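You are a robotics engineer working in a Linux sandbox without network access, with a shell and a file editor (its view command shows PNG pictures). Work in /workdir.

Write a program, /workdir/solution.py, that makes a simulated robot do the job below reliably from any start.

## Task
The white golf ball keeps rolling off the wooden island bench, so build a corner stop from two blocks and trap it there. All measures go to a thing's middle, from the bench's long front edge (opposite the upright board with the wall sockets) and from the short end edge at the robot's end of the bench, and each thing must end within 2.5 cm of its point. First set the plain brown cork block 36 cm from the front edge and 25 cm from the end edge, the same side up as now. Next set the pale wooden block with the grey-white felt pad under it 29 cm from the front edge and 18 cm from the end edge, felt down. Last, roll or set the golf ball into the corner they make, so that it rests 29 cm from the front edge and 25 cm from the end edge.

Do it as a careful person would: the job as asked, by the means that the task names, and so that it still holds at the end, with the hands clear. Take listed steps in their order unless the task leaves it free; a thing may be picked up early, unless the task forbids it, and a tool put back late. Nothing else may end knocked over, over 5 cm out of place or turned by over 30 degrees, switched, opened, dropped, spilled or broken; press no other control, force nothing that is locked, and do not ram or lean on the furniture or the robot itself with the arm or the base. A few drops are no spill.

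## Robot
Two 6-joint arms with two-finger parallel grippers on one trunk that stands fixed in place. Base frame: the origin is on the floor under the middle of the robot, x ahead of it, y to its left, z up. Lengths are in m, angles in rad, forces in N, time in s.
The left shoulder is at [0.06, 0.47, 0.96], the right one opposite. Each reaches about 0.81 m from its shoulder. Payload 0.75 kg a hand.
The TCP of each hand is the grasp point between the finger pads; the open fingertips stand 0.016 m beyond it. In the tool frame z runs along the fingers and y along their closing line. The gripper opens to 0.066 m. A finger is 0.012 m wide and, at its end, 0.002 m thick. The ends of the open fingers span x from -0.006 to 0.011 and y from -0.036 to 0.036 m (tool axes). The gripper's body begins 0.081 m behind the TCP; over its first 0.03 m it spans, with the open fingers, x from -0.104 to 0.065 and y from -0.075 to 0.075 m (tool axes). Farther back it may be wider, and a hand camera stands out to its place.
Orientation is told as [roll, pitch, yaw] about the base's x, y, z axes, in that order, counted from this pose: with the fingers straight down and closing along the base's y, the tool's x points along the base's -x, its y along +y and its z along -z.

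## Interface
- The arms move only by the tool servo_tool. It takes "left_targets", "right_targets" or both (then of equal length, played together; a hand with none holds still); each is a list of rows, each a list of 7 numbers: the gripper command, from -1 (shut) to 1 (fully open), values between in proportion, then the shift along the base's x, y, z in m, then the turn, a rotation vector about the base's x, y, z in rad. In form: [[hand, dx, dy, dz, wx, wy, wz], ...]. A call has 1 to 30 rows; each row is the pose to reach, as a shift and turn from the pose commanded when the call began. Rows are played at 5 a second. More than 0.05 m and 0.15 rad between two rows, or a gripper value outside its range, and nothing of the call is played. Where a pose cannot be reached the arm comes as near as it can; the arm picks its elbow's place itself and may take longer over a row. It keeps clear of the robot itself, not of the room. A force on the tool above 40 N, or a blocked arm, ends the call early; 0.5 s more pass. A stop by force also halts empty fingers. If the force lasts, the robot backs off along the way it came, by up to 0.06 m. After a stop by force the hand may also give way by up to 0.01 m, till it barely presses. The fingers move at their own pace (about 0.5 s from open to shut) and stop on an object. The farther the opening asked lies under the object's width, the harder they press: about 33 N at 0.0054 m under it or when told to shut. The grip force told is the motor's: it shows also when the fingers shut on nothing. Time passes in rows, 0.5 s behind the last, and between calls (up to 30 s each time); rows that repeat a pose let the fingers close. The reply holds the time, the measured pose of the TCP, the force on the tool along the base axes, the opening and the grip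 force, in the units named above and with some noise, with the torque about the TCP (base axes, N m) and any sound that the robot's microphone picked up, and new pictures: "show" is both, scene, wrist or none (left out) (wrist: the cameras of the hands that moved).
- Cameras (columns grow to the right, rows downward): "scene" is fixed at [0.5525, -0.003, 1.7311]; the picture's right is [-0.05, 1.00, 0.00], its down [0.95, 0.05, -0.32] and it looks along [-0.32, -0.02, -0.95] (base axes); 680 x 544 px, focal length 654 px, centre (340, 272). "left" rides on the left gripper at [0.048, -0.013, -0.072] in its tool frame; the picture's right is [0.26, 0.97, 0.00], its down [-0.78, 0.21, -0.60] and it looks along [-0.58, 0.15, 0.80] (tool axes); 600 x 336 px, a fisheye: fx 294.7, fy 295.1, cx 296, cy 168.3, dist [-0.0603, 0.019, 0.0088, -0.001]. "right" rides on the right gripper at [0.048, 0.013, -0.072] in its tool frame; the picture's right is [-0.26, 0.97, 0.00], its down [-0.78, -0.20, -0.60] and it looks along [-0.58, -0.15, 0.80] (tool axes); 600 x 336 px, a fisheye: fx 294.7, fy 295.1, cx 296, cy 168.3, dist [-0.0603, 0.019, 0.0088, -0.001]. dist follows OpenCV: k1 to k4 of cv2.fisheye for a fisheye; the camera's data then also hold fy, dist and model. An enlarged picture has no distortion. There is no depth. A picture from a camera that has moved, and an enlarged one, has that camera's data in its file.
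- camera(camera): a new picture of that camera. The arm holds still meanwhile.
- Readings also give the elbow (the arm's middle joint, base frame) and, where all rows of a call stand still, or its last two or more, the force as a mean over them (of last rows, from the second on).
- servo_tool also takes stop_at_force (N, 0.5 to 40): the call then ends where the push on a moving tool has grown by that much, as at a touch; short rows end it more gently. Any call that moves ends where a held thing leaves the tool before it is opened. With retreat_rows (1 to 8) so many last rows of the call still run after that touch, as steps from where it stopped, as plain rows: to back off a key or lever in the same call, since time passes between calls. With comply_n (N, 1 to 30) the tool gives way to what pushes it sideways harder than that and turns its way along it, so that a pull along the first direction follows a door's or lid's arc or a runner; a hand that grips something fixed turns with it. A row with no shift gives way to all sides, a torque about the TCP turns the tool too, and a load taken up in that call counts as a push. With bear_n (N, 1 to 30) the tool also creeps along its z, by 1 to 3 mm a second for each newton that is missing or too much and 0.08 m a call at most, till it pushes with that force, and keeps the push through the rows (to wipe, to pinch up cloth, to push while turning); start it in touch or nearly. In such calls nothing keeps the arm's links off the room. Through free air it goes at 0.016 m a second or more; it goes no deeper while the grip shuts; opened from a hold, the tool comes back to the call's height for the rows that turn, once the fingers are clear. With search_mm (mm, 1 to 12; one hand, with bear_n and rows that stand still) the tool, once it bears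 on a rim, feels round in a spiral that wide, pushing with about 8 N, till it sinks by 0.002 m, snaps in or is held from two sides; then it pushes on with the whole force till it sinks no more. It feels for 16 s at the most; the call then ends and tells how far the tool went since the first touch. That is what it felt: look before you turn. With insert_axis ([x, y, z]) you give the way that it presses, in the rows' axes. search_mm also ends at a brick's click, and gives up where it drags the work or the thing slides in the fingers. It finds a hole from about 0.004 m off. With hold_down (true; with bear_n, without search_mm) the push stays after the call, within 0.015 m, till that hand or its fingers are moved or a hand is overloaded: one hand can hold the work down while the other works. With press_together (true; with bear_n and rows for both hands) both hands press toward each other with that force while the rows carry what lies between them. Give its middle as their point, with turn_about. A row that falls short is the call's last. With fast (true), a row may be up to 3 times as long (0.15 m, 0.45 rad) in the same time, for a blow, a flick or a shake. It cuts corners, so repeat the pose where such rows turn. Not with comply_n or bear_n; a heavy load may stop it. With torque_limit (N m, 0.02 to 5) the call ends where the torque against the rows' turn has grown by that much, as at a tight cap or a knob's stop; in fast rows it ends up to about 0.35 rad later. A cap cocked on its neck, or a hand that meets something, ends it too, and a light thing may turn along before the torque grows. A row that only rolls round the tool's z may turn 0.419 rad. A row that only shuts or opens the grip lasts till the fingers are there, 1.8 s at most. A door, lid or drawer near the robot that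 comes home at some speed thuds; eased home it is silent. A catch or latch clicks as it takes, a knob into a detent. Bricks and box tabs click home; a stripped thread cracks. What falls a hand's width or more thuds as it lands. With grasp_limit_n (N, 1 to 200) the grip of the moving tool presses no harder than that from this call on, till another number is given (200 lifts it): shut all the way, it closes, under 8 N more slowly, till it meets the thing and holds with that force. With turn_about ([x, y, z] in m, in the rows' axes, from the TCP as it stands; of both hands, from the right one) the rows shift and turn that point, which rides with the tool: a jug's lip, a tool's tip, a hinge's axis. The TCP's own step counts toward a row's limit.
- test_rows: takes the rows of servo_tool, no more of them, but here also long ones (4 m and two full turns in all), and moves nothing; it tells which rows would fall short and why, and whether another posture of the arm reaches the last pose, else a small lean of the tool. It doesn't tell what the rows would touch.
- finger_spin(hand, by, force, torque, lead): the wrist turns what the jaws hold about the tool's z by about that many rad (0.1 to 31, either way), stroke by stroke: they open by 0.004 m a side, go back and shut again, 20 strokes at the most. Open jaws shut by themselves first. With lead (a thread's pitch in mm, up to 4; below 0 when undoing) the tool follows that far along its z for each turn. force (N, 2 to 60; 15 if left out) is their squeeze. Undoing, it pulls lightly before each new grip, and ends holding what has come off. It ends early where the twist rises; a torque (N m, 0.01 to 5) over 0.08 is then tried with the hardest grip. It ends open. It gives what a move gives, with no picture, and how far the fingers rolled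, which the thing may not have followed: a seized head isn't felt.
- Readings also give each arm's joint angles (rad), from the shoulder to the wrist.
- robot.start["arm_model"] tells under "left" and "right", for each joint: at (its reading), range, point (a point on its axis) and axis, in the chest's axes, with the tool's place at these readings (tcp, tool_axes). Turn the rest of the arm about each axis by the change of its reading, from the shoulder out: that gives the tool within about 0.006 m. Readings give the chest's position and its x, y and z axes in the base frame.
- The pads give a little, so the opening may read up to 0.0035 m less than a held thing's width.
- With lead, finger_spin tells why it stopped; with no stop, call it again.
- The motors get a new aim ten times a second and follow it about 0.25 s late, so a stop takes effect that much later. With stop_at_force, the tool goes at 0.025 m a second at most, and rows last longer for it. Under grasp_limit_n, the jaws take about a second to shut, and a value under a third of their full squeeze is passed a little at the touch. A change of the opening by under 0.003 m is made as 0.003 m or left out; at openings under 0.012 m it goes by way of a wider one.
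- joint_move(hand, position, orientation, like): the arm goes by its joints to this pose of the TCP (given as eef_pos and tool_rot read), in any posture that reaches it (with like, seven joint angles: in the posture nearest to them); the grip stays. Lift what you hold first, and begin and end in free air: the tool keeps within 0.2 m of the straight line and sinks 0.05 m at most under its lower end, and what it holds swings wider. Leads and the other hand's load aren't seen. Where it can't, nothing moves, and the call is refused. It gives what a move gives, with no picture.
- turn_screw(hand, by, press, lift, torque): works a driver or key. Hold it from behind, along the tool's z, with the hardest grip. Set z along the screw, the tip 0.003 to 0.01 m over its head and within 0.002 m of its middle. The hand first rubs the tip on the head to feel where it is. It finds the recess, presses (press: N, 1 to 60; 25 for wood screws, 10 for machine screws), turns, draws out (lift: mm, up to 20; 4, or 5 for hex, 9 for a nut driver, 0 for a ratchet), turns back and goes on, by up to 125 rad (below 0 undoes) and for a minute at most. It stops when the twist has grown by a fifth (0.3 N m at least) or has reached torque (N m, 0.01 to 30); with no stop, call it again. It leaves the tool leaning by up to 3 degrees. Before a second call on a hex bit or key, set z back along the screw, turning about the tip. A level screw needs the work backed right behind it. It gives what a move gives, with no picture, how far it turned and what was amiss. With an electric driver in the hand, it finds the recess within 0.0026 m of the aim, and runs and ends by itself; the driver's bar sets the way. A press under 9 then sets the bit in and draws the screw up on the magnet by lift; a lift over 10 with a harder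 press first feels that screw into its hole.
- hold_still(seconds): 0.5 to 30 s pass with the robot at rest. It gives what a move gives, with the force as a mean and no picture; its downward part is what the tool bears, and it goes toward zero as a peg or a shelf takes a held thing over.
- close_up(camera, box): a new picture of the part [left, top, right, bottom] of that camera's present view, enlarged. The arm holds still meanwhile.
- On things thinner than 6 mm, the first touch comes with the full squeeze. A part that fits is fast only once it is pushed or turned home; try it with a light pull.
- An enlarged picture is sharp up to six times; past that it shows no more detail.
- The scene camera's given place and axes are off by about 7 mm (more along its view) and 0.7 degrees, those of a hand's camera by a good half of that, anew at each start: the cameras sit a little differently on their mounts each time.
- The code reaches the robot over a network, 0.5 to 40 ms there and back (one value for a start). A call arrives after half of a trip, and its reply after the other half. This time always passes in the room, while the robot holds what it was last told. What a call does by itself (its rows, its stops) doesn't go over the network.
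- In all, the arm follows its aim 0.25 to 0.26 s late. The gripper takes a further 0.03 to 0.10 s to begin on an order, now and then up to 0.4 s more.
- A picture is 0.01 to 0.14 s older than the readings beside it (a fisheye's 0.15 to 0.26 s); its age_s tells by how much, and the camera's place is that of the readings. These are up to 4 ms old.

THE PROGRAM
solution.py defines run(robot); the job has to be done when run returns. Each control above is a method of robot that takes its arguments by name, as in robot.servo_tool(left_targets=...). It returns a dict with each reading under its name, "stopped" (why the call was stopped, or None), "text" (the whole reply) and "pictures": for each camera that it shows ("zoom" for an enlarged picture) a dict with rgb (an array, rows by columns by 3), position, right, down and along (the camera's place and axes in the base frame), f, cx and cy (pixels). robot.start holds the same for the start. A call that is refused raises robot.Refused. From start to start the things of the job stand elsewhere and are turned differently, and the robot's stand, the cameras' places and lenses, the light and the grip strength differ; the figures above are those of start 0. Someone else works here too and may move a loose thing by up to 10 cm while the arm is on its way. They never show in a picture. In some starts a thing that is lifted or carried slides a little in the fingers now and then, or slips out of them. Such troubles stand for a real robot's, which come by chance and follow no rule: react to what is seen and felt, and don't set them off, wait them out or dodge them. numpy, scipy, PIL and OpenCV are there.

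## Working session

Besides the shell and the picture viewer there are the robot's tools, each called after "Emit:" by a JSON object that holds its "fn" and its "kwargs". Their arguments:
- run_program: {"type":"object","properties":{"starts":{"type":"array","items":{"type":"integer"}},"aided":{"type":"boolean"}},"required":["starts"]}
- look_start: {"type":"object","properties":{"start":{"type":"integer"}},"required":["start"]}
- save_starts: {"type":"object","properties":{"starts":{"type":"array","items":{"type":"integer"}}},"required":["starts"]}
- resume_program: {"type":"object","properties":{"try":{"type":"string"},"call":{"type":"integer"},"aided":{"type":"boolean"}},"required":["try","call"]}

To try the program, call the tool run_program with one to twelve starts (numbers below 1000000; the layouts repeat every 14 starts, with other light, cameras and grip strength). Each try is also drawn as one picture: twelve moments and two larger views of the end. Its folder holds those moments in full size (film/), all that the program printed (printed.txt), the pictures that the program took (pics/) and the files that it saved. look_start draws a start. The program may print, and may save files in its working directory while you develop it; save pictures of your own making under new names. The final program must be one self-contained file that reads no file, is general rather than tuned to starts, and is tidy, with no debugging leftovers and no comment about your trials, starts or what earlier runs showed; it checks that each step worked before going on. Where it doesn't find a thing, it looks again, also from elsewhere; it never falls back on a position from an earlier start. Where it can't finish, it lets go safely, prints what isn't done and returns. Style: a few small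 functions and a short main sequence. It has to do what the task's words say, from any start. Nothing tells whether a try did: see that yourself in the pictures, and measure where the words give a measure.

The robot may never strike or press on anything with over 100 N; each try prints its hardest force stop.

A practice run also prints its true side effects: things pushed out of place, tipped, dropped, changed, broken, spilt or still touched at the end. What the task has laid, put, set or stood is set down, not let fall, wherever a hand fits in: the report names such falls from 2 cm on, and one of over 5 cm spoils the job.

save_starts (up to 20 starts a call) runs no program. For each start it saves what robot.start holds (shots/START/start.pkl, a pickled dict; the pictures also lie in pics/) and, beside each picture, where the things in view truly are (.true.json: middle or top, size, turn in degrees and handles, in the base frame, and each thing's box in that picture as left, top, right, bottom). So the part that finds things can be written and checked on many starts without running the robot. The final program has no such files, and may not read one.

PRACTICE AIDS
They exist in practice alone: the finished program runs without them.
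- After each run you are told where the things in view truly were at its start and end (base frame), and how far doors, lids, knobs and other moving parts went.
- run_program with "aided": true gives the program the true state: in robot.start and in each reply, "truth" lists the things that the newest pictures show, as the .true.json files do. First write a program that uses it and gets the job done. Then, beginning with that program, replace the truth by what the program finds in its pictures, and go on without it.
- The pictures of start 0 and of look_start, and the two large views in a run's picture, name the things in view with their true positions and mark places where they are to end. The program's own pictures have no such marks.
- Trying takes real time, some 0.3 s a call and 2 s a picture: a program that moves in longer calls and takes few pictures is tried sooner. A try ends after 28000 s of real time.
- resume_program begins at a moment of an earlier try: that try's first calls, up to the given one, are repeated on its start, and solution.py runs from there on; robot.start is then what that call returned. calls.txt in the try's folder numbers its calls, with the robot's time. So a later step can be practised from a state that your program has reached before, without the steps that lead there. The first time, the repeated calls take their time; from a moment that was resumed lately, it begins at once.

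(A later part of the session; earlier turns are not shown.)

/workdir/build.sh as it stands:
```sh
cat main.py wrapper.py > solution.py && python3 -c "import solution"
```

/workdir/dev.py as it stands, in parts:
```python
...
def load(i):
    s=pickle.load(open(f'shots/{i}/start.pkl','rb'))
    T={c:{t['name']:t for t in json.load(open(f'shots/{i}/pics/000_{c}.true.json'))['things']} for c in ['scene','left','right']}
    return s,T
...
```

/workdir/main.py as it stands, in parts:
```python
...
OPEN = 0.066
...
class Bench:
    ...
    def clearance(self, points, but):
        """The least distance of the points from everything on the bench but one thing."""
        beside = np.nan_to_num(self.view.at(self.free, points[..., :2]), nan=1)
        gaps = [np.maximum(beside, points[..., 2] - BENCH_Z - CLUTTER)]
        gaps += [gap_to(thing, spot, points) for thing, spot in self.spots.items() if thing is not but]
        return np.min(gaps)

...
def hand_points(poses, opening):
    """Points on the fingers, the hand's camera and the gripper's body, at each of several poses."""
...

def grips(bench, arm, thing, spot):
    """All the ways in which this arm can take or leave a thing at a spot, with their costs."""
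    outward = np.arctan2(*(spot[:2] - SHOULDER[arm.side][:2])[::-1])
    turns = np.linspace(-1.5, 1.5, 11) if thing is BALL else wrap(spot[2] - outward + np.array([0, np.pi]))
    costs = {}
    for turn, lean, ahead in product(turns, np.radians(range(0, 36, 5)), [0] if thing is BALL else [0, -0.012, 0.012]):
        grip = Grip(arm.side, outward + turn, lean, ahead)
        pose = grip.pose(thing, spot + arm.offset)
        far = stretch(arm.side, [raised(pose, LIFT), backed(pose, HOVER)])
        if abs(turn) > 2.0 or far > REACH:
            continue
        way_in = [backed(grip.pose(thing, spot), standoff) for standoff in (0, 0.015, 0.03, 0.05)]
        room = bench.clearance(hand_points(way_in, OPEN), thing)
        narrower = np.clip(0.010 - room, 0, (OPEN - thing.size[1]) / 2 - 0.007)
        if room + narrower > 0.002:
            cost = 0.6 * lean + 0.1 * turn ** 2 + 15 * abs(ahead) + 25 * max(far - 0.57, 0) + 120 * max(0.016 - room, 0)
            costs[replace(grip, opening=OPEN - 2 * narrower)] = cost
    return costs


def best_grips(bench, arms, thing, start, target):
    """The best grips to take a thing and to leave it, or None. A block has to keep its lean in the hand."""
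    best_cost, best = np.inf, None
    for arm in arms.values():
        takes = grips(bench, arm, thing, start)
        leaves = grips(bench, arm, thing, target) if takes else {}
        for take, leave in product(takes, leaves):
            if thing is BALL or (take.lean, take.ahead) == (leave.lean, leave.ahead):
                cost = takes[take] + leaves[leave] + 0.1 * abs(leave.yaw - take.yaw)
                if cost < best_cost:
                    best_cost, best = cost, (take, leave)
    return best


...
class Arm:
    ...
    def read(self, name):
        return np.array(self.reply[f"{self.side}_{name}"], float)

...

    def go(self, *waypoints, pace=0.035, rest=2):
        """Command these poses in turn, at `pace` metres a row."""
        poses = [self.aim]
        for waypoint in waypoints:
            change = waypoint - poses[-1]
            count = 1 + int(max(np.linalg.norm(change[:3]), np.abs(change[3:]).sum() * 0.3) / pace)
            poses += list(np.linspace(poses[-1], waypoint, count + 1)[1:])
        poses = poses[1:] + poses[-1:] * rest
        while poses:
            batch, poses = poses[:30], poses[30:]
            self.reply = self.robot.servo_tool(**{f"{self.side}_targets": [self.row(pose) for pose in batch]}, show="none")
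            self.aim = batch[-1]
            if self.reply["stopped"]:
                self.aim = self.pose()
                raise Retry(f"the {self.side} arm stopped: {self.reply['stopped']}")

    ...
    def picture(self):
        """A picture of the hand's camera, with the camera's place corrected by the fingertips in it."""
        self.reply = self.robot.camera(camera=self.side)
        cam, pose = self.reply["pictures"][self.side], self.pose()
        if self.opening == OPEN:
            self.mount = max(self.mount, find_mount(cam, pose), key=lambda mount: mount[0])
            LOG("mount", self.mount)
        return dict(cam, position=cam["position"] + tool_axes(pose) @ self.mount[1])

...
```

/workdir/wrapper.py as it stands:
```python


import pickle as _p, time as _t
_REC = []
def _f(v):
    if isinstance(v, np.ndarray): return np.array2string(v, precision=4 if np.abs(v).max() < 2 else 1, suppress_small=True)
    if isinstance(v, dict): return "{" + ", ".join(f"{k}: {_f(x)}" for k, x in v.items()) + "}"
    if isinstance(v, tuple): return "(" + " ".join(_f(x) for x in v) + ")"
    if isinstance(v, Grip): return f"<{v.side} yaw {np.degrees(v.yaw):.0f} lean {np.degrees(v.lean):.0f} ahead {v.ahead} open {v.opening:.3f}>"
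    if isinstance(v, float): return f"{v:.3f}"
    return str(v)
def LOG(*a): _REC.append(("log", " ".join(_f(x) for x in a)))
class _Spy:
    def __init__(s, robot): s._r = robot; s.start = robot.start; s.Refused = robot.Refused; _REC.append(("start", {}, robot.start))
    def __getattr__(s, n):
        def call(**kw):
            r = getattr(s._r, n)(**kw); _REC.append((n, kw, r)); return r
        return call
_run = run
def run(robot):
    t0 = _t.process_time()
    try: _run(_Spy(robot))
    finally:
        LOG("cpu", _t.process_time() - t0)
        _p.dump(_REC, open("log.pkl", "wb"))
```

Emit:
{"fn": "run_program", "kwargs": {"starts": [2,4,25], "aided": true}}

```text
start 2: the program crashed; ended at 16 s after 8 calls; force stops 0; side effects: none; picture: runs/006_start2/film.png
truly, at the start (base frame, m): waxing cork middle [0.365, -0.113, 0.897], turned -90.0 degrees; island bench top top [1.35, 0.055, 0.88], turned -90.0 degrees; felt block middle [0.329, 0.06, 0.899], turned 0.0 degrees; golf ball middle [0.353, -0.033, 0.901], turned 175.0 degrees; pack charger middle [0.4, 0.265, 0.906], turned 0.0 degrees; cell test button middle [0.565, 0.215, 0.962], slid to -0.0 (shut 0.0, open 0.005); cell tester probe middle [0.6, 0.306, 1.1], turned to 0.0 degrees (shut 0.0, open 90.0); pack charger cord middle [0.463, 0.417, 0.919]; cell tester middle [0.6, 0.248, 0.952], turned 0.0 degrees; green d cell middle [0.65, 0.055, 0.91], turned 0.0 degrees; pack charger plug middle [0.49, 0.485, 1.01], turned 0.0 degrees
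truly, at the end (base frame, m): waxing cork middle [0.365, -0.113, 0.897], turned -90.0 degrees; island bench top top [1.35, 0.055, 0.88], turned -90.0 degrees; felt block middle [0.329, 0.06, 0.899], turned 0.0 degrees; golf ball middle [0.353, -0.033, 0.901], turned 175.0 degrees; batteries drawer middle [0.562, -0.034, 0.741], slid to 0.0 (shut 0.0, open 0.336); pack charger middle [0.4, 0.265, 0.906], turned 0.0 degrees; cell tester middle [0.6, 0.248, 0.952], turned 0.0 degrees
truly, parts that move: cell test button slides from 0 (shut) to 5 (open) mm: -0 at the start, -0 to -0 on the way, -0 at the end; cell tester probe turns from 0 (shut) to 90 (open) degrees: 0 at the start, 0 to 0 on the way, 0 at the end; batteries drawer slides from 0 (shut) to 336 (open) mm: 0 at the start, 0 to 0 on the way, 0 at the end
Traceback (most recent call last):
  File "solution.py", line 647, in run
    try: _run(_Spy(robot))
         ~~~~^^^^^^^^^^^^^
  File "solution.py", line 616, in run
    left_at = shift_thing(bench, arms, *move)
  File "solution.py", line 588, in shift_thing
    start = take(bench, arm, thing, take_grip)
  File "solution.py", line 543, in take
    spot = arm.look(thing, spot, reach)
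  File "solution.py", line 488, in look
    view = TopView(self.picture(), near[:2] - 0.13, near[:2] + 0.13, 0.001)
                   ~~~~~~~~~~~~^^
  File "solution.py", line 481, in picture
    cam, pose = self.reply["pictures"][self.side], self.pose()
                                                   ~~~~~~~~~^^
  File "solution.py", line 436, in pose
    pose = np.r_[self.read("eef_pos"), self.read("tool_rot")]
                 ~~~~~~~~~^^^^^^^^^^^
  File "solution.py", line 433, in read
    return np.array(self.reply[f"{self.side}_{name}"], float)
                    ~~~~~~~~~~^^^^^^^^^^^^^^^^^^^^^^^
KeyError: 'left_eef_pos'

start 4: the program crashed; ended at 16 s after 8 calls; force stops 0; side effects: none; picture: runs/006_start4/film.png
truly, at the start (base frame, m): waxing cork middle [0.333, -0.239, 0.897], turned -90.0 degrees; island bench top top [1.35, 0.055, 0.88], turned -90.0 degrees; felt block middle [0.303, 0.099, 0.899], turned 0.0 degrees; golf ball middle [0.294, 0.034, 0.901], turned -122.0 degrees; pack charger middle [0.4, 0.265, 0.906], turned 0.0 degrees; cell test button middle [0.565, 0.215, 0.962], slid to -0.0 (shut 0.0, open 0.005); cell tester probe middle [0.6, 0.306, 1.1], turned to 0.0 degrees (shut 0.0, open 90.0); pack charger cord middle [0.463, 0.417, 0.919]; cell tester middle [0.6, 0.248, 0.952], turned 0.0 degrees; pack charger plug middle [0.49, 0.485, 1.01], turned 0.0 degrees; green d cell middle [0.65, 0.055, 0.91], turned 0.0 degrees
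truly, at the end (base frame, m): waxing cork middle [0.333, -0.239, 0.897], turned -90.0 degrees; island bench top top [1.35, 0.055, 0.88], turned -90.0 degrees; felt block middle [0.303, 0.099, 0.899], turned 0.0 degrees; golf ball middle [0.294, 0.034, 0.901], turned -122.0 degrees; pack charger middle [0.4, 0.265, 0.906], turned 0.0 degrees; batteries drawer middle [0.562, -0.034, 0.741], slid to 0.0 (shut 0.0, open 0.336)
truly, parts that move: cell test button slides from 0 (shut) to 5 (open) mm: -0 at the start, -0 to -0 on the way, -0 at the end; cell tester probe turns from 0 (shut) to 90 (open) degrees: 0 at the start, 0 to 0 on the way, 0 at the end; batteries drawer slides from 0 (shut) to 336 (open) mm: 0 at the start, 0 to 0 on the way, 0 at the end
Traceback (most recent call last):
  File "solution.py", line 647, in run
    try: _run(_Spy(robot))
         ~~~~^^^^^^^^^^^^^
  File "solution.py", line 616, in run
    left_at = shift_thing(bench, arms, *move)
  File "solution.py", line 588, in shift_thing
    start = take(bench, arm, thing, take_grip)
  File "solution.py", line 543, in take
    spot = arm.look(thing, spot, reach)
  File "solution.py", line 488, in look
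    view = TopView(self.picture(), near[:2] - 0.13, near[:2] + 0.13, 0.001)
                   ~~~~~~~~~~~~^^
  File "solution.py", line 481, in picture
    cam, pose = self.reply["pictures"][self.side], self.pose()
                                                   ~~~~~~~~~^^
  File "solution.py", line 436, in pose
    pose = np.r_[self.read("eef_pos"), self.read("tool_rot")]
                 ~~~~~~~~~^^^^^^^^^^^
  File "solution.py", line 433, in read
    return np.array(self.reply[f"{self.side}_{name}"], float)
                    ~~~~~~~~~~^^^^^^^^^^^^^^^^^^^^^^^
KeyError: 'right_eef_pos'

start 25: the program crashed; ended at 17 s after 8 calls; force stops 0; side effects: none; picture: runs/006_start25/film.png
truly, at the start (base frame, m): waxing cork middle [0.419, -0.061, 0.897], turned -90.0 degrees; island bench top top [1.35, 0.055, 0.88], turned -90.0 degrees; felt block middle [0.326, -0.009, 0.899], turned 0.0 degrees; golf ball middle [0.33, -0.096, 0.901], turned -73.0 degrees; pack charger middle [0.4, 0.265, 0.906], turned 0.0 degrees; cell test button middle [0.565, 0.215, 0.962], slid to -0.0 (shut 0.0, open 0.005); cell tester probe middle [0.6, 0.306, 1.1], turned to 0.0 degrees (shut 0.0, open 90.0); cell tester middle [0.6, 0.248, 0.952], turned 0.0 degrees; pack charger cord middle [0.463, 0.417, 0.919]; green d cell middle [0.65, 0.055, 0.91], turned 0.0 degrees
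truly, at the end (base frame, m): waxing cork middle [0.419, -0.061, 0.897], turned -90.0 degrees; island bench top top [1.35, 0.055, 0.88], turned -90.0 degrees; felt block middle [0.326, -0.009, 0.899], turned 0.0 degrees; golf ball middle [0.33, -0.096, 0.901], turned -73.0 degrees; green d cell middle [0.65, 0.055, 0.91], turned 0.0 degrees; cell test button middle [0.565, 0.215, 0.962], slid to -0.0 (shut 0.0, open 0.005); pack charger middle [0.4, 0.265, 0.906], turned 0.0 degrees; batteries drawer middle [0.562, -0.034, 0.741], slid to 0.0 (shut 0.0, open 0.336); cell tester middle [0.6, 0.248, 0.952], turned 0.0 degrees; cell tester probe middle [0.6, 0.306, 1.1], turned to 0.0 degrees (shut 0.0, open 90.0); trailer lamp board middle [0.79, 0.055, 0.889], turned 0.0 degrees; pack charger cord middle [0.463, 0.417, 0.919]
truly, parts that move: cell test button slides from 0 (shut) to 5 (open) mm: -0 at the start, -0 to -0 on the way, -0 at the end; cell tester probe turns from 0 (shut) to 90 (open) degrees: 0 at the start, 0 to 0 on the way, 0 at the end; batteries drawer slides from 0 (shut) to 336 (open) mm: 0 at the start, 0 to 0 on the way, 0 at the end
Traceback (most recent call last):
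  File "solution.py", line 647, in run
    try: _run(_Spy(robot))
         ~~~~^^^^^^^^^^^^^
  File "solution.py", line 616, in run
    left_at = shift_thing(bench, arms, *move)
  File "solution.py", line 588, in shift_thing
    start = take(bench, arm, thing, take_grip)
  File "solution.py", line 543, in take
    spot = arm.look(thing, spot, reach)
  File "solution.py", line 488, in look
    view = TopView(self.picture(), near[:2] - 0.13, near[:2] + 0.13, 0.001)
                   ~~~~~~~~~~~~^^
  File "solution.py", line 481, in picture
    cam, pose = self.reply["pictures"][self.side], self.pose()
                                                   ~~~~~~~~~^^
  File "solution.py", line 436, in pose
    pose = np.r_[self.read("eef_pos"), self.read("tool_rot")]
                 ~~~~~~~~~^^^^^^^^^^^
  File "solution.py", line 433, in read
    return np.array(self.reply[f"{self.side}_{name}"], float)
                    ~~~~~~~~~~^^^^^^^^^^^^^^^^^^^^^^^
KeyError: 'left_eef_pos'
```

```bash
cd /workdir; python3 - <<'E'
s=open('main.py').read()
s=s.replace('''def go(self, *waypoints, pace=0.035, rest=2):''','''def go(self, *waypoints, pace=0.035, rest=2, show="none"):''')
s=s.replace('''for pose in batch]}, show="none")''','''for pose in batch]}, show=show)''')
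s=s.replace('''        self.reply = self.robot.camera(camera=self.side)
''','''        self.go(self.aim, rest=0, show="wrist")
''')
s=s.replace('''def grips(bench, arm, thing, spot):''','''def grips(bench, arm, thing, spot, widest):''')
s=s.replace('''        room = bench.clearance(hand_points(way_in, OPEN), thing)
        narrower = np.clip(0.010 - room, 0, (OPEN - thing.size[1]) / 2 - 0.007)''','''        room = bench.clearance(hand_points(way_in, widest), thing)
        narrower = np.clip(0.010 - room, 0, (widest - thing.size[1]) / 2 - 0.006)''')
s=s.replace("opening=OPEN - 2 * narrower","opening=widest - 2 * narrower")
s=s.replace("takes = grips(bench, arm, thing, start)","takes = grips(bench, arm, thing, start, OPEN)")
s=s.replace("leaves = grips(bench, arm, thing, target) if","leaves = grips(bench, arm, thing, target, thing.size[1] + 0.018) if")
open('main.py','w').write(s)
E
sh build.sh
cat > show.py <<'E'
import pickle,sys,numpy as np
SH={'waxing cork':'C','felt block':'F','golf ball':'B'}
L=pickle.load(open(sys.argv[1]+'/log.pkl','rb')); flt=sys.argv[2].split(',') if len(sys.argv)>2 else None
last={};n=0;t=0
for e in L:
    if e[0]=='log':
        if not flt or e[1].split()[0] in flt: print(n,e[1].replace('  ',' '))
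        continue
    if e[0]!='start': n+=1
    r=e[2]
    if r.get('stopped'): print(n,'STOP',r['stopped'])
    if 'sound' in r['text']: print(n,[l for l in r['text'].split('\n') if 'sound' in l])
    for th in r.get('truth') or []:
        if th['name'] in SH:
            v=(*th['centre'],th['yaw'] if th['name']!='golf ball' else 0,th.get('tilt') if th['name']!='golf ball' else 0)
            if last.get(th['name'])!=v: print(n,'   TRUE',SH[th['name']],v); last[th['name']]=v
E
```

```text
(no output)
```

Emit:
{"fn": "run_program", "kwargs": {"starts": [2], "aided": true}}

```text
start 2: the program ran to its end; ended at 331 s after 213 calls; force stops 0; side effects: none; picture: runs/007_start2/film.png
truly, at the start (base frame, m): waxing cork middle [0.365, -0.113, 0.897], turned -90.0 degrees; island bench top top [1.35, 0.055, 0.88], turned -90.0 degrees; felt block middle [0.329, 0.06, 0.899], turned 0.0 degrees; golf ball middle [0.353, -0.033, 0.901], turned 175.0 degrees; pack charger middle [0.4, 0.265, 0.906], turned 0.0 degrees; cell test button middle [0.565, 0.215, 0.962], slid to -0.0 (shut 0.0, open 0.005); cell tester probe middle [0.6, 0.306, 1.1], turned to 0.0 degrees (shut 0.0, open 90.0); pack charger cord middle [0.463, 0.417, 0.919]; cell tester middle [0.6, 0.248, 0.952], turned 0.0 degrees; green d cell middle [0.65, 0.055, 0.91], turned 0.0 degrees; pack charger plug middle [0.49, 0.485, 1.01], turned 0.0 degrees
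truly, at the end (base frame, m): waxing cork middle [0.365, -0.113, 0.897], turned -90.0 degrees; island bench top top [1.35, 0.055, 0.88], turned -90.0 degrees; felt block middle [0.329, 0.06, 0.899], turned 0.0 degrees; golf ball middle [0.353, -0.033, 0.901], turned 175.0 degrees; pack charger middle [0.4, 0.265, 0.906], turned 0.0 degrees
truly, parts that move: cell test button slides from 0 (shut) to 5 (open) mm: -0 at the start, -0 to -0 on the way, -0 at the end; cell tester probe turns from 0 (shut) to 90 (open) degrees: 0 at the start, 0 to 0 on the way, 0 at the end
Looking again: the cork block is not where it was
Looking again: the cork block is not where it was
Looking again: the cork block is not where it was
Looking again: the cork block is not where it was
Looking again: the cork block is not where it was
Looking again: the cork block is not where it was
Looking again: the cork block is not where it was
Looking again: the cork block is not where it was
Looking again: the cork block is not where it was
Looking again: the cork block is not where it was
Looking again: the cork block is not where it was
Looking again: the cork block is not where it was
Not done: cork block, felt block, golf ball
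```

```bash
cd /workdir && ls && cat main.py
```

```text
build.sh
dev.py
main.py
pics
runs
shots
show.py
solution.py
start0
t1.py
t10.py
t11.py
t2.py
t3.py
t4.py
t5.py
t6.py
t7.py
t8.py
t9.py
tab.py
vision.py
wrapper.py
"""Build a corner stop from the cork block and the felt block and set the golf ball in it.

The scene camera measures the bench's corner and the three things. A hand's camera guides
each grasp. Every move is measured again afterwards and repeated until the thing is in place.

A spot is [x, y, yaw, lift] of a thing; a pose is [x, y, z, roll, pitch, yaw] of the point
between a hand's fingertips.
"""
from dataclasses import dataclass, replace
from itertools import product

import cv2
import numpy as np
from scipy.ndimage import gaussian_filter1d, map_coordinates
from scipy.optimize import least_squares
from scipy.spatial.transform import Rotation

BENCH_Z = 0.88          # height of the bench top
SLAB = 0.04             # its thickness
CLUTTER = 0.065         # height assumed for the other things on it

SHOULDER = {"left": np.array([0.06, 0.47, 0.96]), "right": np.array([0.06, -0.47, 0.96])}
PARK = {"left": np.array([0.04, 0.22, 1.08, 0, 0, -1.57]), "right": np.array([0.04, -0.22, 1.08, 0, 0, 1.57])}
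LOOKOUT = {"left": np.array([0.27, 0.13, 1.14, 0, 0, 0]), "right": np.array([0.27, -0.15, 1.14, 0, 0, 0])}
REACH = 0.595           # shoulder to wrist, with the elbow still a little bent
WRIST = 0.205           # wrist to the point between the fingertips
PINCH = np.array([0.003, 0, 0.005])     # that point from the TCP, in tool axes
OPEN = 0.066

HOVER = 0.10            # from where the hand first looks at a thing
LIFT = 0.03             # things are carried low, round what stands in the way
HIGH_LIFT = 0.085       # and over it only where there is no way round


@dataclass(frozen=True)
class Thing:
    name: str
    size: tuple         # of its body, a box with rounded edges
    rounding: float
    foot: float         # height of the pad under the body
    pinch: float        # height at which it is gripped
    tint: tuple         # weights of warmth and lightness that make it stand out from the bench
    shade: tuple        # range of its top's lightness against the bench
    goal: tuple         # from the end edge, from the front edge, yaw against the front edge


CORK = Thing("cork block", (0.075, 0.045, 0.035), 0.006, 0.0, 0.024, (1.0, -0.1), (-1.5, -0.1), (0.25, 0.36, 0.0))
FELT = Thing("felt block", (0.068, 0.040, 0.031), 0.007, 0.007, 0.026, (1.0, 0.3), (-0.1, 1.5), (0.18, 0.29, np.pi / 2))
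BALL = Thing("golf ball", (0.0427,) * 3, 0.02135, 0.0, 0.0215, (-1.0, 0.2), (-0.2, 1.5), (0.25, 0.29, 0.0))
THINGS = (CORK, FELT, BALL)


class Retry(Exception):
    """A step did not work; the bench has to be looked at anew."""


def heading(angle):
    return np.stack([np.cos(angle), np.sin(angle)], -1)


def wrap(angle, period=2 * np.pi):
    return (angle + period / 2) % period - period / 2


def distance(a, b):
    return np.linalg.norm(a[:2] - b[:2])


def tool_axes(pose):
    return Rotation.from_euler("xyz", pose[..., 3:]).as_matrix() * [-1, 1, -1]


# ---------------------------------------------------------------- seeing

def project(cam, points):
    q = (points - cam["position"]) @ np.array([cam["right"], cam["down"], cam["along"]]).T
    r = np.maximum(np.hypot(q[..., 0], q[..., 1]), 1e-9)
    angle = np.minimum(np.arctan2(r, q[..., 2]), 1.5)
    fisheye = cam.get("model") == "fisheye"
    spread = angle * np.polyval([*cam["dist"][::-1], 1.0], angle ** 2) if fisheye else np.tan(angle)
    return q[..., :2] * (spread / r)[..., None] * [cam["f"], cam.get("fy", cam["f"])] + [cam["cx"], cam["cy"]]


class TopView:
    """A picture laid out on the bench's plane, as warmth and lightness against the bench's wood."""

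    def __init__(self, cam, low=(0.12, -0.5), high=(0.8, 0.45), cell=0.0015):
        self.eye, self.low, self.cell = np.array(cam["position"], float), np.array(low, float), cell
        self.grid = np.moveaxis(np.mgrid[low[0]:high[0]:cell, low[1]:high[1]:cell], 0, -1)
        pixels = project(cam, np.dstack([self.grid, np.full(self.grid.shape[:2], BENCH_Z)]))
        rgb = cv2.GaussianBlur(cam["rgb"].astype(np.float32), (0, 0), 0.7)
        rgb = cv2.remap(rgb, pixels.astype(np.float32), None, cv2.INTER_LINEAR, borderValue=(np.nan,) * 3)
        light = np.log(rgb[..., 1] + 8)
        warm = light - np.log(rgb[..., 2] + 8)
        lit = light > np.nanpercentile(light, 75) - 0.4
        wood = lit & (warm > np.percentile(warm[lit], 75) - 0.1)
        self.warm, self.light = warm - np.median(warm[wood]), light - np.median(light[wood])
        self.wood = ((self.warm > -0.1) & (self.light > -0.5)).astype(np.float32)

    def at(self, image, points):
        return map_coordinates(image, np.moveaxis((points - self.low) / self.cell, -1, 0), order=1, cval=np.nan)

    def step(self, image, points, outward):
        """How much the image falls off across these points."""
        return np.nan_to_num(self.at(image, points - outward) - self.at(image, points + outward))

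    def flatten(self, points, z):
        """Where points at the height z appear in the bench's plane."""
        return self.eye[:2] + (points - self.eye[:2]) * (self.eye[2] - BENCH_Z) / (self.eye[2] - z)


def find_bench(view):
    """[x, y, yaw] of the corner between the bench's front edge and its end edge, or None."""
    def votes(outward):
        wood = lambda d: np.nan_to_num(view.at(view.wood, view.grid + d * outward))
        cooler, darker = (view.step(image, view.grid, 0.003 * outward) for image in (view.warm, view.light))
        return np.tanh(np.maximum(cooler / 0.15, darker / 0.5)) * wood(-0.012), np.maximum(wood(0.02), wood(0.05))

    def lengths(weights, normal):
        index = np.rint((view.grid @ normal).ravel() * 1000 + 1500).astype(int)
        return gaussian_filter1d(np.bincount(index, weights.ravel(), 3000), 1.2) * view.cell ** 2 * 1000

    (front, past_front), (end, past_end) = votes(np.array([0, -1])), votes(np.array([-1, 0]))
    yaw = max(np.arange(-0.25, 0.25, 0.003),
              key=lambda a: lengths(front - past_front, heading(a + np.pi / 2)).max() + lengths(end, heading(a)).max())
    along, across = axes = heading(np.array([yaw, yaw + np.pi / 2]))
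    front = lengths(front - past_front, across)
    inward = view.grid @ across - (front.argmax() - 1500) / 1000
    whole = lengths(end * (inward > 0), along)
    # Frame and shelf show past the end edge, but not next to the corner.
    best = np.argmax(lengths((end - past_end) * (np.abs(inward - 0.04) < 0.035), along) + 0.1 * whole)
    if front.max() < 0.03 or whole[best] < 0.15:
        return None
    corner = (np.array([best, front.argmax()]) - 1500) / 1000
    # Seen from outside, the outline is the slab's lower edge.
    corner += np.maximum(corner - axes @ view.eye[:2], 0) * SLAB / (view.eye[2] - BENCH_Z)
    return np.r_[corner @ axes, yaw]


LEVELS = np.linspace(-1, 1, 160)
SPHERE = np.c_[heading(2.4 * np.arange(160)) * np.sqrt(1 - LEVELS ** 2)[:, None], LEVELS]
CUBE = np.array(list(product((-1, 1), repeat=3)))


def silhouette(view, thing, x, y, yaw, lift=0.0, roll=0.0, pitch=0.0):
    """The polygon that a thing covers in a top view."""
    body = (CUBE * (np.array(thing.size) / 2 - thing.rounding))[:, None] + SPHERE * thing.rounding
    points = Rotation.from_euler("xyz", [roll, pitch, yaw]).apply(body.reshape(-1, 3))
    points += [x, y, BENCH_Z + lift + thing.foot + thing.size[2] / 2]
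    flat = view.flatten(points[:, :2], points[:, 2:])
    return flat[cv2.convexHull(flat.astype(np.float32), returnPoints=False)[:, 0]]


def normals_of(sides):
    return sides[..., ::-1] * [1, -1] / np.linalg.norm(sides, axis=-1, keepdims=True)


def rim(polygon, count):
    """Evenly spaced points on a polygon and its outward normals there."""
    ring = np.vstack([polygon, polygon[:1]])
    run = np.r_[0, np.cumsum(np.linalg.norm(np.diff(ring, axis=0), axis=1))]
    spaced = np.linspace(0, run[-1], count, endpoint=False)
    at = lambda d: np.stack([np.interp((spaced + d) % run[-1], run, axis) for axis in ring.T], -1)
    return at(0), normals_of(at(0.001) - at(-0.001))


def outside(polygon, points):
    normals = normals_of(np.roll(polygon, -1, 0) - polygon)
    return (points @ normals.T - (normals * polygon).sum(1)).max(1)


def search(view, thing, image, low, high):
    """The [x, y, yaw] between two corners at which the thing's outline shows best, or None."""
    shifts = np.array(list(product(np.arange(-0.014, 0.015, 0.004), repeat=2)))
    height = thing.foot + thing.size[2]
    light = cv2.GaussianBlur(view.light, (9, 9), 0)
    best_score, best = 0.35, None
    for tile in product(*(np.arange(a + 0.016, b + 0.015, 0.032) for a, b in zip(low, high))):
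        shade = view.at(light, view.flatten(tile + shifts, BENCH_Z + height))
        places = (tile + shifts)[(shade > thing.shade[0]) & (shade < thing.shade[1])]
        if not len(places):
            continue
        moved = view.flatten(places, BENCH_Z + height / 2) - view.flatten(tile, BENCH_Z + height / 2)
        for yaw in [0.0] if thing is BALL else np.arange(0, np.pi, np.pi / 15):
            points, normals = rim(silhouette(view, thing, *tile, yaw), 32)
            score = np.clip(view.step(image, points + moved[:, None], 0.005 * normals) / 0.12, -1, 1).mean(1)
            if score.max() > best_score:
                best_score, best = score.max(), np.r_[places[score.argmax()], yaw]
    return best


def find(view, thing, low, high, least=0.65):
    """The thing's spot, fitted to its outline, or None if less than that share of the outline shows."""
    image = thing.tint[0] * view.warm + thing.tint[1] * view.light
    start = search(view, thing, image, low, high)
    if start is None:
        return None
    fit = np.r_[start, 0, 0, 0]
    for reach in (0.008, 0.005, 0.003):
        points, normals = rim(silhouette(view, thing, *fit), 90)
        rays = points[:, None] + np.arange(-reach, reach, 0.00025)[:, None] * normals[:, None]
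        steps = view.step(image, rays, 1.5 * view.cell * normals[:, None])
        edge = rays[np.arange(len(rays)), steps.argmax(1)]
        clear = (steps.max(1) > 0.04) & (view.at(view.light, edge + 0.004 * normals) > -0.75)
        if clear.mean() < 0.3:
            return None
        misfit = lambda p: np.r_[outside(silhouette(view, thing, *p), edge[clear]) / view.cell,
                                 (p[2] - start[2]) / 0.5, p[3] / 0.006, p[4:] / 0.025]
        fit = least_squares(misfit, fit, loss="soft_l1", x_scale=[0.01, 0.01, 0.2, 0.01, 0.2, 0.2], max_nfev=15).x
    share = np.mean(clear & (np.abs(outside(silhouette(view, thing, *fit), edge)) < 0.002))
    LOG("fit", thing.name, fit, share)
    return fit[:4] if share >= least else None


def find_mount(cam, pose):
    """How well the open fingers' tips show, and the shift of the hand's camera that they tell (tool axes)."""
    image = np.log(cv2.GaussianBlur(cam["rgb"][..., 0].astype(np.float32), (0, 0), 1) + 8)
    at = lambda pixels: map_coordinates(image, [pixels[..., 1], pixels[..., 0]], order=1, mode="nearest")
    tip = np.array([[0.0142, 0.0466, -0.013], [0.008, 0.033, 0.017], [-0.002, 0.033, 0.017], [-0.0068, 0.033, -0.013]])
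    shift = np.zeros(3)
    for size, gap in ((0.002, 5), (0.0005, 2)):
        shifts, score = shift + size * np.array(list(product(range(-7, 8), repeat=3))), 0
        for side in (1, -1):
            pixels = project(cam, pose[:3] + (tip * [1, side, 1] - PINCH - shifts[:, None]) @ tool_axes(pose).T)
            sides = np.diff(pixels, axis=1)[:, :, None]
            points = pixels[:, :-1, None] + sides * np.linspace(0.1, 0.9, 8)[:, None]
            outward = -side * gap * normals_of(sides)
            score = score + np.clip(at(points + outward) - at(points - outward), -1.2, 1.2).mean((1, 2))
        shift = shifts[score.argmax()]
    return score.max(), shift


class Bench:
    """The bench as last measured: its corner, the spots of the three things, and what else stands on it."""

    def __init__(self, view, corner):
        self.view, self.corner, self.spots, self.free = view, corner, {}, None
        self.axes = heading(np.array([corner[2], corner[2] + np.pi / 2]))

    def spot(self, from_end, from_front, yaw):
        return np.r_[self.corner[:2] + [from_end, from_front] @ self.axes, self.corner[2] + yaw, 0]

    def measures(self, points):
        """Distances from the end edge and from the front edge."""
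        return (points[..., :2] - self.corner[:2]) @ self.axes.T

    def find(self, view, thing, least=0.65):
        return find(view, thing, self.corner[:2] - 0.01, self.corner[:2] + [0.42, 0.62], least)

    def map_clutter(self):
        view = self.view
        taken = ((view.warm < -0.15) | (view.light < -0.8)) & (self.measures(view.grid).min(-1) > 0.01)
        for thing, spot in self.spots.items():
            taken[taken] = outside(silhouette(view, thing, *spot), view.grid[taken]) > 0.008
        taken = cv2.morphologyEx(taken.astype(np.uint8), cv2.MORPH_OPEN, np.ones((4, 4)))
        self.free = cv2.distanceTransform(1 - taken, cv2.DIST_L2, 5) * view.cell

    def clearance(self, points, but):
        """The least distance of the points from everything on the bench but one thing."""
        beside = np.nan_to_num(self.view.at(self.free, points[..., :2]), nan=1)
        gaps = [np.maximum(beside, points[..., 2] - BENCH_Z - CLUTTER)]
        gaps += [gap_to(thing, spot, points) for thing, spot in self.spots.items() if thing is not but]
        return np.min(gaps)

    def miss(self, thing):
        return distance(self.spots[thing], self.spot(*thing.goal))


# ---------------------------------------------------------------- planning

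@dataclass(frozen=True)
class Grip:
    side: str
    yaw: float          # the way the hand faces
    lean: float         # of the fingers towards that way, for reach
    ahead: float        # of the thing's middle
    opening: float = OPEN

    def pose(self, thing, spot):
        return np.r_[spot[:2] + self.ahead * heading(self.yaw), BENCH_Z + spot[3] + thing.pinch, 0, -self.lean, self.yaw]

    def facing(self, turn):
        return replace(self, yaw=self.yaw + turn)


def hull_size(thing):
    return np.array([thing.size[0] + thing.foot / 3, thing.size[1] + thing.foot * 0.7, thing.size[2] + thing.foot])


def gap_to(thing, spot, points):
    half = hull_size(thing) / 2
    local = (points - [*spot[:2], BENCH_Z + half[2]]) @ Rotation.from_euler("z", spot[2]).as_matrix()
    beyond = np.abs(local) - half + thing.rounding
    return np.linalg.norm(np.maximum(beyond, 0), axis=-1) + np.minimum(beyond.max(-1), 0) - thing.rounding


def thing_points(thing, spots):
    """Points round the lower part of a thing, at each of several spots."""
    ring = heading(np.linspace(0, 2 * np.pi, 24, endpoint=False))
    if thing is not BALL:
        ring = ring / np.abs(ring).max(1, keepdims=True)
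    ring = ring * hull_size(thing)[:2] / 2
    body = np.vstack([np.c_[ring * scale, np.full(24, z)] for scale, z in ((0, 0), (0.7 if thing is BALL else 1, 0.006), (1, 0.02))])
< truncated lines 328-339 >
...ast_2d(poses)
    return poses[:, None, :3] + np.array(fingers + camera + body) @ tool_axes(poses).transpose(0, 2, 1)


def raised(pose, height):
    return pose + [0, 0, height, 0, 0, 0]


def backed(pose, standoff):
    """The pose drawn back along the fingers, and a little to the camera's side so that the thing stays in view."""
    return pose + np.r_[tool_axes(pose) @ [0.2 * standoff, 0, -standoff], 0, 0, 0]


def stretch(side, poses):
    poses = np.array(poses)
    return np.linalg.norm(poses[:, :3] - WRIST * tool_axes(poses)[..., 2] - SHOULDER[side], axis=1).max()


def grips(bench, arm, thing, spot, widest):
    """All the ways in which this arm can take or leave a thing at a spot, with their costs."""
    outward = np.arctan2(*(spot[:2] - SHOULDER[arm.side][:2])[::-1])
    turns = np.linspace(-1.5, 1.5, 11) if thing is BALL else wrap(spot[2] - outward + np.array([0, np.pi]))
    costs = {}
    for turn, lean, ahead in product(turns, np.radians(range(0, 36, 5)), [0] if thing is BALL else [0, -0.012, 0.012]):
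        grip = Grip(arm.side, outward + turn, lean, ahead)
        pose = grip.pose(thing, spot + arm.offset)
        far = stretch(arm.side, [raised(pose, LIFT), backed(pose, HOVER)])
        if abs(turn) > 2.0 or far > REACH:
            continue
        way_in = [backed(grip.pose(thing, spot), standoff) for standoff in (0, 0.015, 0.03, 0.05)]
        room = bench.clearance(hand_points(way_in, widest), thing)
        narrower = np.clip(0.010 - room, 0, (widest - thing.size[1]) / 2 - 0.006)
        if room + narrower > 0.002:
            cost = 0.6 * lean + 0.1 * turn ** 2 + 15 * abs(ahead) + 25 * max(far - 0.57, 0) + 120 * max(0.016 - room, 0)
            costs[replace(grip, opening=widest - 2 * narrower)] = cost
    return costs


def best_grips(bench, arms, thing, start, target):
    """The best grips to take a thing and to leave it, or None. A block has to keep its lean in the hand."""
    best_cost, best = np.inf, None
    for arm in arms.values():
        takes = grips(bench, arm, thing, start, OPEN)
        leaves = grips(bench, arm, thing, target, thing.size[1] + 0.018) if takes else {}
        for take, leave in product(takes, leaves):
            if thing is BALL or (take.lean, take.ahead) == (leave.lean, leave.ahead):
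                cost = takes[take] + leaves[leave] + 0.1 * abs(leave.yaw - take.yaw)
                if cost < best_cost:
                    best_cost, best = cost, (take, leave)
    return best


def free_spots(bench, thing):
    """Spots clear of the goals and of other things, those that both arms reach best first."""
    spots = [bench.spot(u, v, yaw) for u, v, yaw in product(np.arange(0.06, 0.2, 0.025), np.arange(0.06, 0.45, 0.025), (np.pi / 2, 0))]
    goals = [bench.spot(*other.goal) for other in THINGS if other is not thing]
    spots = [spot for spot in spots if min(distance(spot, goal) for goal in goals) > 0.095
             and distance(spot, bench.spots[thing]) > 0.03 and bench.clearance(thing_points(thing, spot), thing) > 0.025]
    return sorted(spots, key=lambda spot: distance(spot, np.array([0.35, 0])) + 0.3 * distance(spot, bench.spots[thing]))


def plan_move(bench, arms, thing):
    """The next move towards a thing's goal, as (thing, target, grip to take, grip to leave), or None.

    It goes straight there, or by way of a spot where the other hand can take over,
    or it first moves aside a thing that is in the way.
    """
    start, goal = bench.spots[thing], bench.spot(*thing.goal)
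    others = [other for other in bench.spots if other is not thing and bench.miss(other) > 0.02]
    blockers = [other for other in others if gap_to(other, bench.spots[other], thing_points(thing, goal)).min() < 0.008]
    if not blockers:
        if pair := best_grips(bench, arms, thing, start, goal):
            return thing, goal, *pair
        for spot in free_spots(bench, thing)[:30]:
            if (pair := best_grips(bench, arms, thing, start, spot)) and best_grips(bench, arms, thing, spot, goal):
                return thing, spot, *pair
        blockers = [other for other in others if min(distance(bench.spots[other], spot) for spot in (start, goal)) < 0.1]
    for other in blockers:
        for spot in [spot for spot in free_spots(bench, other) if distance(spot, start) > 0.11][:30]:
            if pair := best_grips(bench, arms, other, bench.spots[other], spot):
                return other, spot, *pair
    return None


def plan_route(bench, side, thing, ahead, start, end):
    """The poses by which a held thing goes from one resting pose to another, low and clear of the rest."""
    def room(poses):
        spots = np.c_[poses[:, :2] - ahead * heading(poses[:, 5]), poses[:, 5], poses[:, 2] - BENCH_Z - thing.pinch]
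        return min(bench.clearance(thing_points(thing, spots), thing), bench.clearance(hand_points(poses, thing.size[1]), thing))

    sag = 0.015
    wanted = min(0.025, *(room(raised(pose, LIFT - sag)[None]) for pose in (start, end)))
    detours = list(product(np.arange(-0.15, 0.151, 0.03), repeat=2))
    best_cost, best = np.inf, None
    for lift, detour, turned in product((LIFT, HIGH_LIFT), detours, (0.5, 0, 1)):
        via = np.r_[(start[:3] + end[:3]) / 2 + [*detour, 0], start[3:] + turned * (end[3:] - start[3:])]
        cost = distance(start, via) + distance(via, end) + 0.1 * np.hypot(*detour) + 0.02 * abs(turned - 0.5) + 10 * (lift - LIFT)
        if cost < best_cost:
            poses = raised(np.vstack([np.linspace(start, via, 12), np.linspace(via, end, 12)]), lift)
            cost += 60 * max(wanted - room(raised(poses, -sag)), 0) + 30 * max(stretch(side, poses) - REACH, 0)
            cost += 10 * max(0.06 - bench.measures(via).min(), 0)
            if cost < best_cost:
                best_cost, best = cost, [raised(pose, lift) for pose in (start, via, end)]
    return best


# ---------------------------------------------------------------- moving

class Arm:
    def __init__(self, robot, side):
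        self.robot, self.side, self.reply = robot, side, robot.start
        self.opening = OPEN
        self.aim = PARK[side]           # the pose last commanded, which the soft arm trails
        self.aim = self.pose()
        self.mount = (0, np.zeros(3))
        self.offset = np.zeros(4)       # a spot as this arm finds it, less the same spot in the scene camera

    def read(self, name):
        return np.array(self.reply[f"{self.side}_{name}"], float)

    def pose(self):
        pose = np.r_[self.read("eef_pos"), self.read("tool_rot")]
        pose[:3] += tool_axes(pose) @ PINCH
        pose[5] = self.aim[5] + wrap(pose[5] - self.aim[5])
        return pose

    def row(self, pose):
        old, new = tool_axes(self.aim), tool_axes(pose)
        shift = pose[:3] - self.aim[:3] - (new - old) @ PINCH
        turn = Rotation.from_matrix(new @ old.T).as_rotvec()
        return [float(value) for value in (2 * self.opening / OPEN - 1, *shift, *turn)]

    def go(self, *waypoints, pace=0.035, rest=2, show="none"):
        """Command these poses in turn, at `pace` metres a row."""
        poses = [self.aim]
        for waypoint in waypoints:
            change = waypoint - poses[-1]
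            count = 1 + int(max(np.linalg.norm(change[:3]), np.abs(change[3:]).sum() * 0.3) / pace)
            poses += list(np.linspace(poses[-1], waypoint, count + 1)[1:])
        poses = poses[1:] + poses[-1:] * rest
        while poses:
            batch, poses = poses[:30], poses[30:]
            self.reply = self.robot.servo_tool(**{f"{self.side}_targets": [self.row(pose) for pose in batch]}, show=show)
            self.aim = batch[-1]
            if self.reply["stopped"]:
                self.aim = self.pose()
                raise Retry(f"the {self.side} arm stopped: {self.reply['stopped']}")

    def settle(self, pose, within=0.002, pace=0.02):
        """Bring the measured pose, not only the commanded one, to this pose."""
        for gain in (1, 0.8, 0.8, 0.8, 0.8):
            error = pose - self.pose()
            if np.abs(error * [1, 1, 0.7, 0.1, 0.1, 0.1]).max() < within:
                return
            self.go(self.aim + gain * error, pace=pace, rest=3)

    def set_opening(self, *openings):
        for self.opening in openings:
            self.go(self.aim)

    def holds(self, thing):
        return self.opening == 0 and -0.008 < self.read("gripper_width") - thing.size[1] < 0.006

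    def picture(self):
        """A picture of the hand's camera, with the camera's place corrected by the fingertips in it."""
        self.go(self.aim, rest=0, show="wrist")
        cam, pose = self.reply["pictures"][self.side], self.pose()
        if self.opening == OPEN:
            self.mount = max(self.mount, find_mount(cam, pose), key=lambda mount: mount[0])
            LOG("mount", self.mount)
        return dict(cam, position=cam["position"] + tool_axes(pose) @ self.mount[1])

    def look(self, thing, near, reach):
        view = TopView(self.picture(), near[:2] - 0.13, near[:2] + 0.13, 0.001)
        spot = find(view, thing, near[:2] - reach, near[:2] + reach, least=0.45)
        if spot is None:
            raise Retry(f"the {thing.name} is not where it was")
        return spot

    def park(self):
        """Open the hand, draw it back from the bench and take it out of the scene camera's view."""
        self.opening = self.opening or OPEN
        self.go(self.aim)
        if self.aim[2] < BENCH_Z + 0.1:
            self.go(backed(raised(self.aim, 0.012), 0.03), backed(raised(self.aim, 0.02), HOVER), pace=0.012, rest=0)
        self.opening = OPEN
        self.go(raised(self.aim, 0.02), PARK[self.side], rest=0)


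def scene_view(robot):
    return TopView(robot.camera(camera="scene")["pictures"]["scene"])


def views(robot, arms):
    """Views of the bench with the offsets of their cameras: the scene camera twice, then each hand's from above."""
    for _ in range(2):
        yield scene_view(robot), 0
    for arm in (arms["right"], arms["left"]):
        arm.go(LOOKOUT[arm.side])
        view = TopView(arm.picture())
        arm.park()
        yield view, arm.offset


def survey(robot, arms, corner):
    """Measure the bench and the things on it; None if the bench's corner isn't found."""
    bench = None
    for view, offset in views(robot, arms):
        corner = find_bench(view) if corner is None else corner
        if corner is None:
            continue
        bench = bench or Bench(view, corner)
        for thing in THINGS:
            if thing not in bench.spots and (spot := bench.find(view, thing)) is not None:
                bench.spots[thing] = (spot - offset) * [1, 1, 1, 0]
        if len(bench.spots) == len(THINGS):
            break
    if bench:
        bench.map_clutter()
    return bench


def take(bench, arm, thing, grip):
    """Close in on a thing, looking again on the way, and grip it. Returns the pose of the grip."""
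    spot = bench.spots[thing] + arm.offset
    arm.go(backed(raised(grip.pose(thing, spot), 0.02), HOVER), rest=0)
    for standoff, reach in ((HOVER, 0.048), (HOVER, 0.016), (0.055, 0.016), (0.025, 0.016), (0, 0.016)):
        arm.settle(backed(grip.pose(thing, spot), standoff), within=0.002 + 0.03 * standoff)
        spot = arm.look(thing, spot, reach)
        spot[3] = np.clip(spot[3], -0.015, 0.015)
        if thing is not BALL:
            grip = grip.facing(wrap(spot[2] - grip.yaw, np.pi))
        if standoff < HOVER and arm.opening != grip.opening:
            arm.set_opening(grip.opening)
    arm.settle(grip.pose(thing, spot), within=0.003)
    offset = spot - bench.spots[thing]
    offset[2] = 0 if thing is BALL else wrap(offset[2], np.pi)
    arm.offset = offset
    LOG("offset", offset)
    arm.set_opening(thing.size[1] + 0.004, 0)
    if not arm.holds(thing):
        raise Retry(f"the fingers did not close on the {thing.name}")
    return arm.pose()


def carry(bench, arm, thing, grip, start, end):
    shift = np.r_[arm.offset[[0, 1, 3]], 0, 0, arm.offset[2]]
    route = [pose + shift for pose in plan_route(bench, arm.side, thing, grip.ahead, start - shift, end - shift)]
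    for pose in route:
        arm.go(pose, pace=0.012)
        if not arm.holds(thing):
            raise Retry(f"the {thing.name} slipped out")
    arm.picture()


def set_down(arm, thing, grip, pose):
    """Lower the held thing until the bench bears it, and let go."""
    arm.settle(raised(pose, 0.012), pace=0.008)
    stalls = 0
    while stalls < 2 and arm.pose()[2] > pose[2] - 0.015:
        before = arm.pose()
        arm.go(raised(arm.aim, -0.004) + (pose - before) * [0.5, 0.5, 0, 0, 0, 0] * (stalls == 0))
        stalls = stalls + 1 if before[2] - arm.pose()[2] < 0.0015 else 0
        LOG("down", (arm.pose() - pose) * 1000, (arm.aim - pose)[2] * 1000, arm.read("contact_force"))
    arm.go(raised(arm.aim, 0.008))
    left_at = arm.pose()
    arm.set_opening(thing.size[1] + 0.002, grip.opening)
    arm.picture()
    return np.r_[left_at[:2] - grip.ahead * heading(left_at[5]), left_at[5], left_at[2] - BENCH_Z - thing.pinch]


def shift_thing(bench, arms, thing, target, take_grip, leave_grip):
    arm = arms[take_grip.side]
    start = take(bench, arm, thing, take_grip)
    end = leave_grip.facing(arm.offset[2]).pose(thing, target + arm.offset)
    carry(bench, arm, thing, leave_grip, start, end)
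    return set_down(arm, thing, leave_grip, end)


def in_place(bench, thing, tries):
    if thing not in bench.spots:
        return False
    askew = thing is not BALL and abs(wrap(bench.spots[thing][2] - bench.spot(*thing.goal)[2], np.pi)) > 0.35
    return bench.miss(thing) < min(0.009 + 0.002 * tries, 0.018) and not askew


def run(robot):
    arms = {side: Arm(robot, side) for side in SHOULDER}
    tries = dict.fromkeys(THINGS, 0)
    for arm in arms.values():
        arm.park()
    bench = survey(robot, arms, None)
    for _ in range(12):
        LOG("bench", bench.corner, {t.name: (bench.measures(s), s) for t, s in bench.spots.items()})
        todo = [thing for thing in THINGS if not in_place(bench, thing, tries[thing])]
        move = todo and todo[0] in bench.spots and plan_move(bench, arms, todo[0])
        if not move:
            break
        LOG("move", move[0].name, *move[1:])
        thing, arm, left_at = move[0], arms[move[2].side], None
        try:
            left_at = shift_thing(bench, arms, *move)
            tries[thing] += 1
        except Retry as reason:
            print("Looking again:", reason)
        arm.park()
        bench = survey(robot, arms, bench.corner)
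        if left_at is not None and thing is not BALL and thing in bench.spots and distance(left_at, bench.spots[thing]) < 0.04:
            arm.offset[:2] = (left_at - bench.spots[thing])[:2]
            LOG("offset after", arm.offset, left_at)
    print("Not done: " + ", ".join(thing.name for thing in todo) if todo else "Done.")
```

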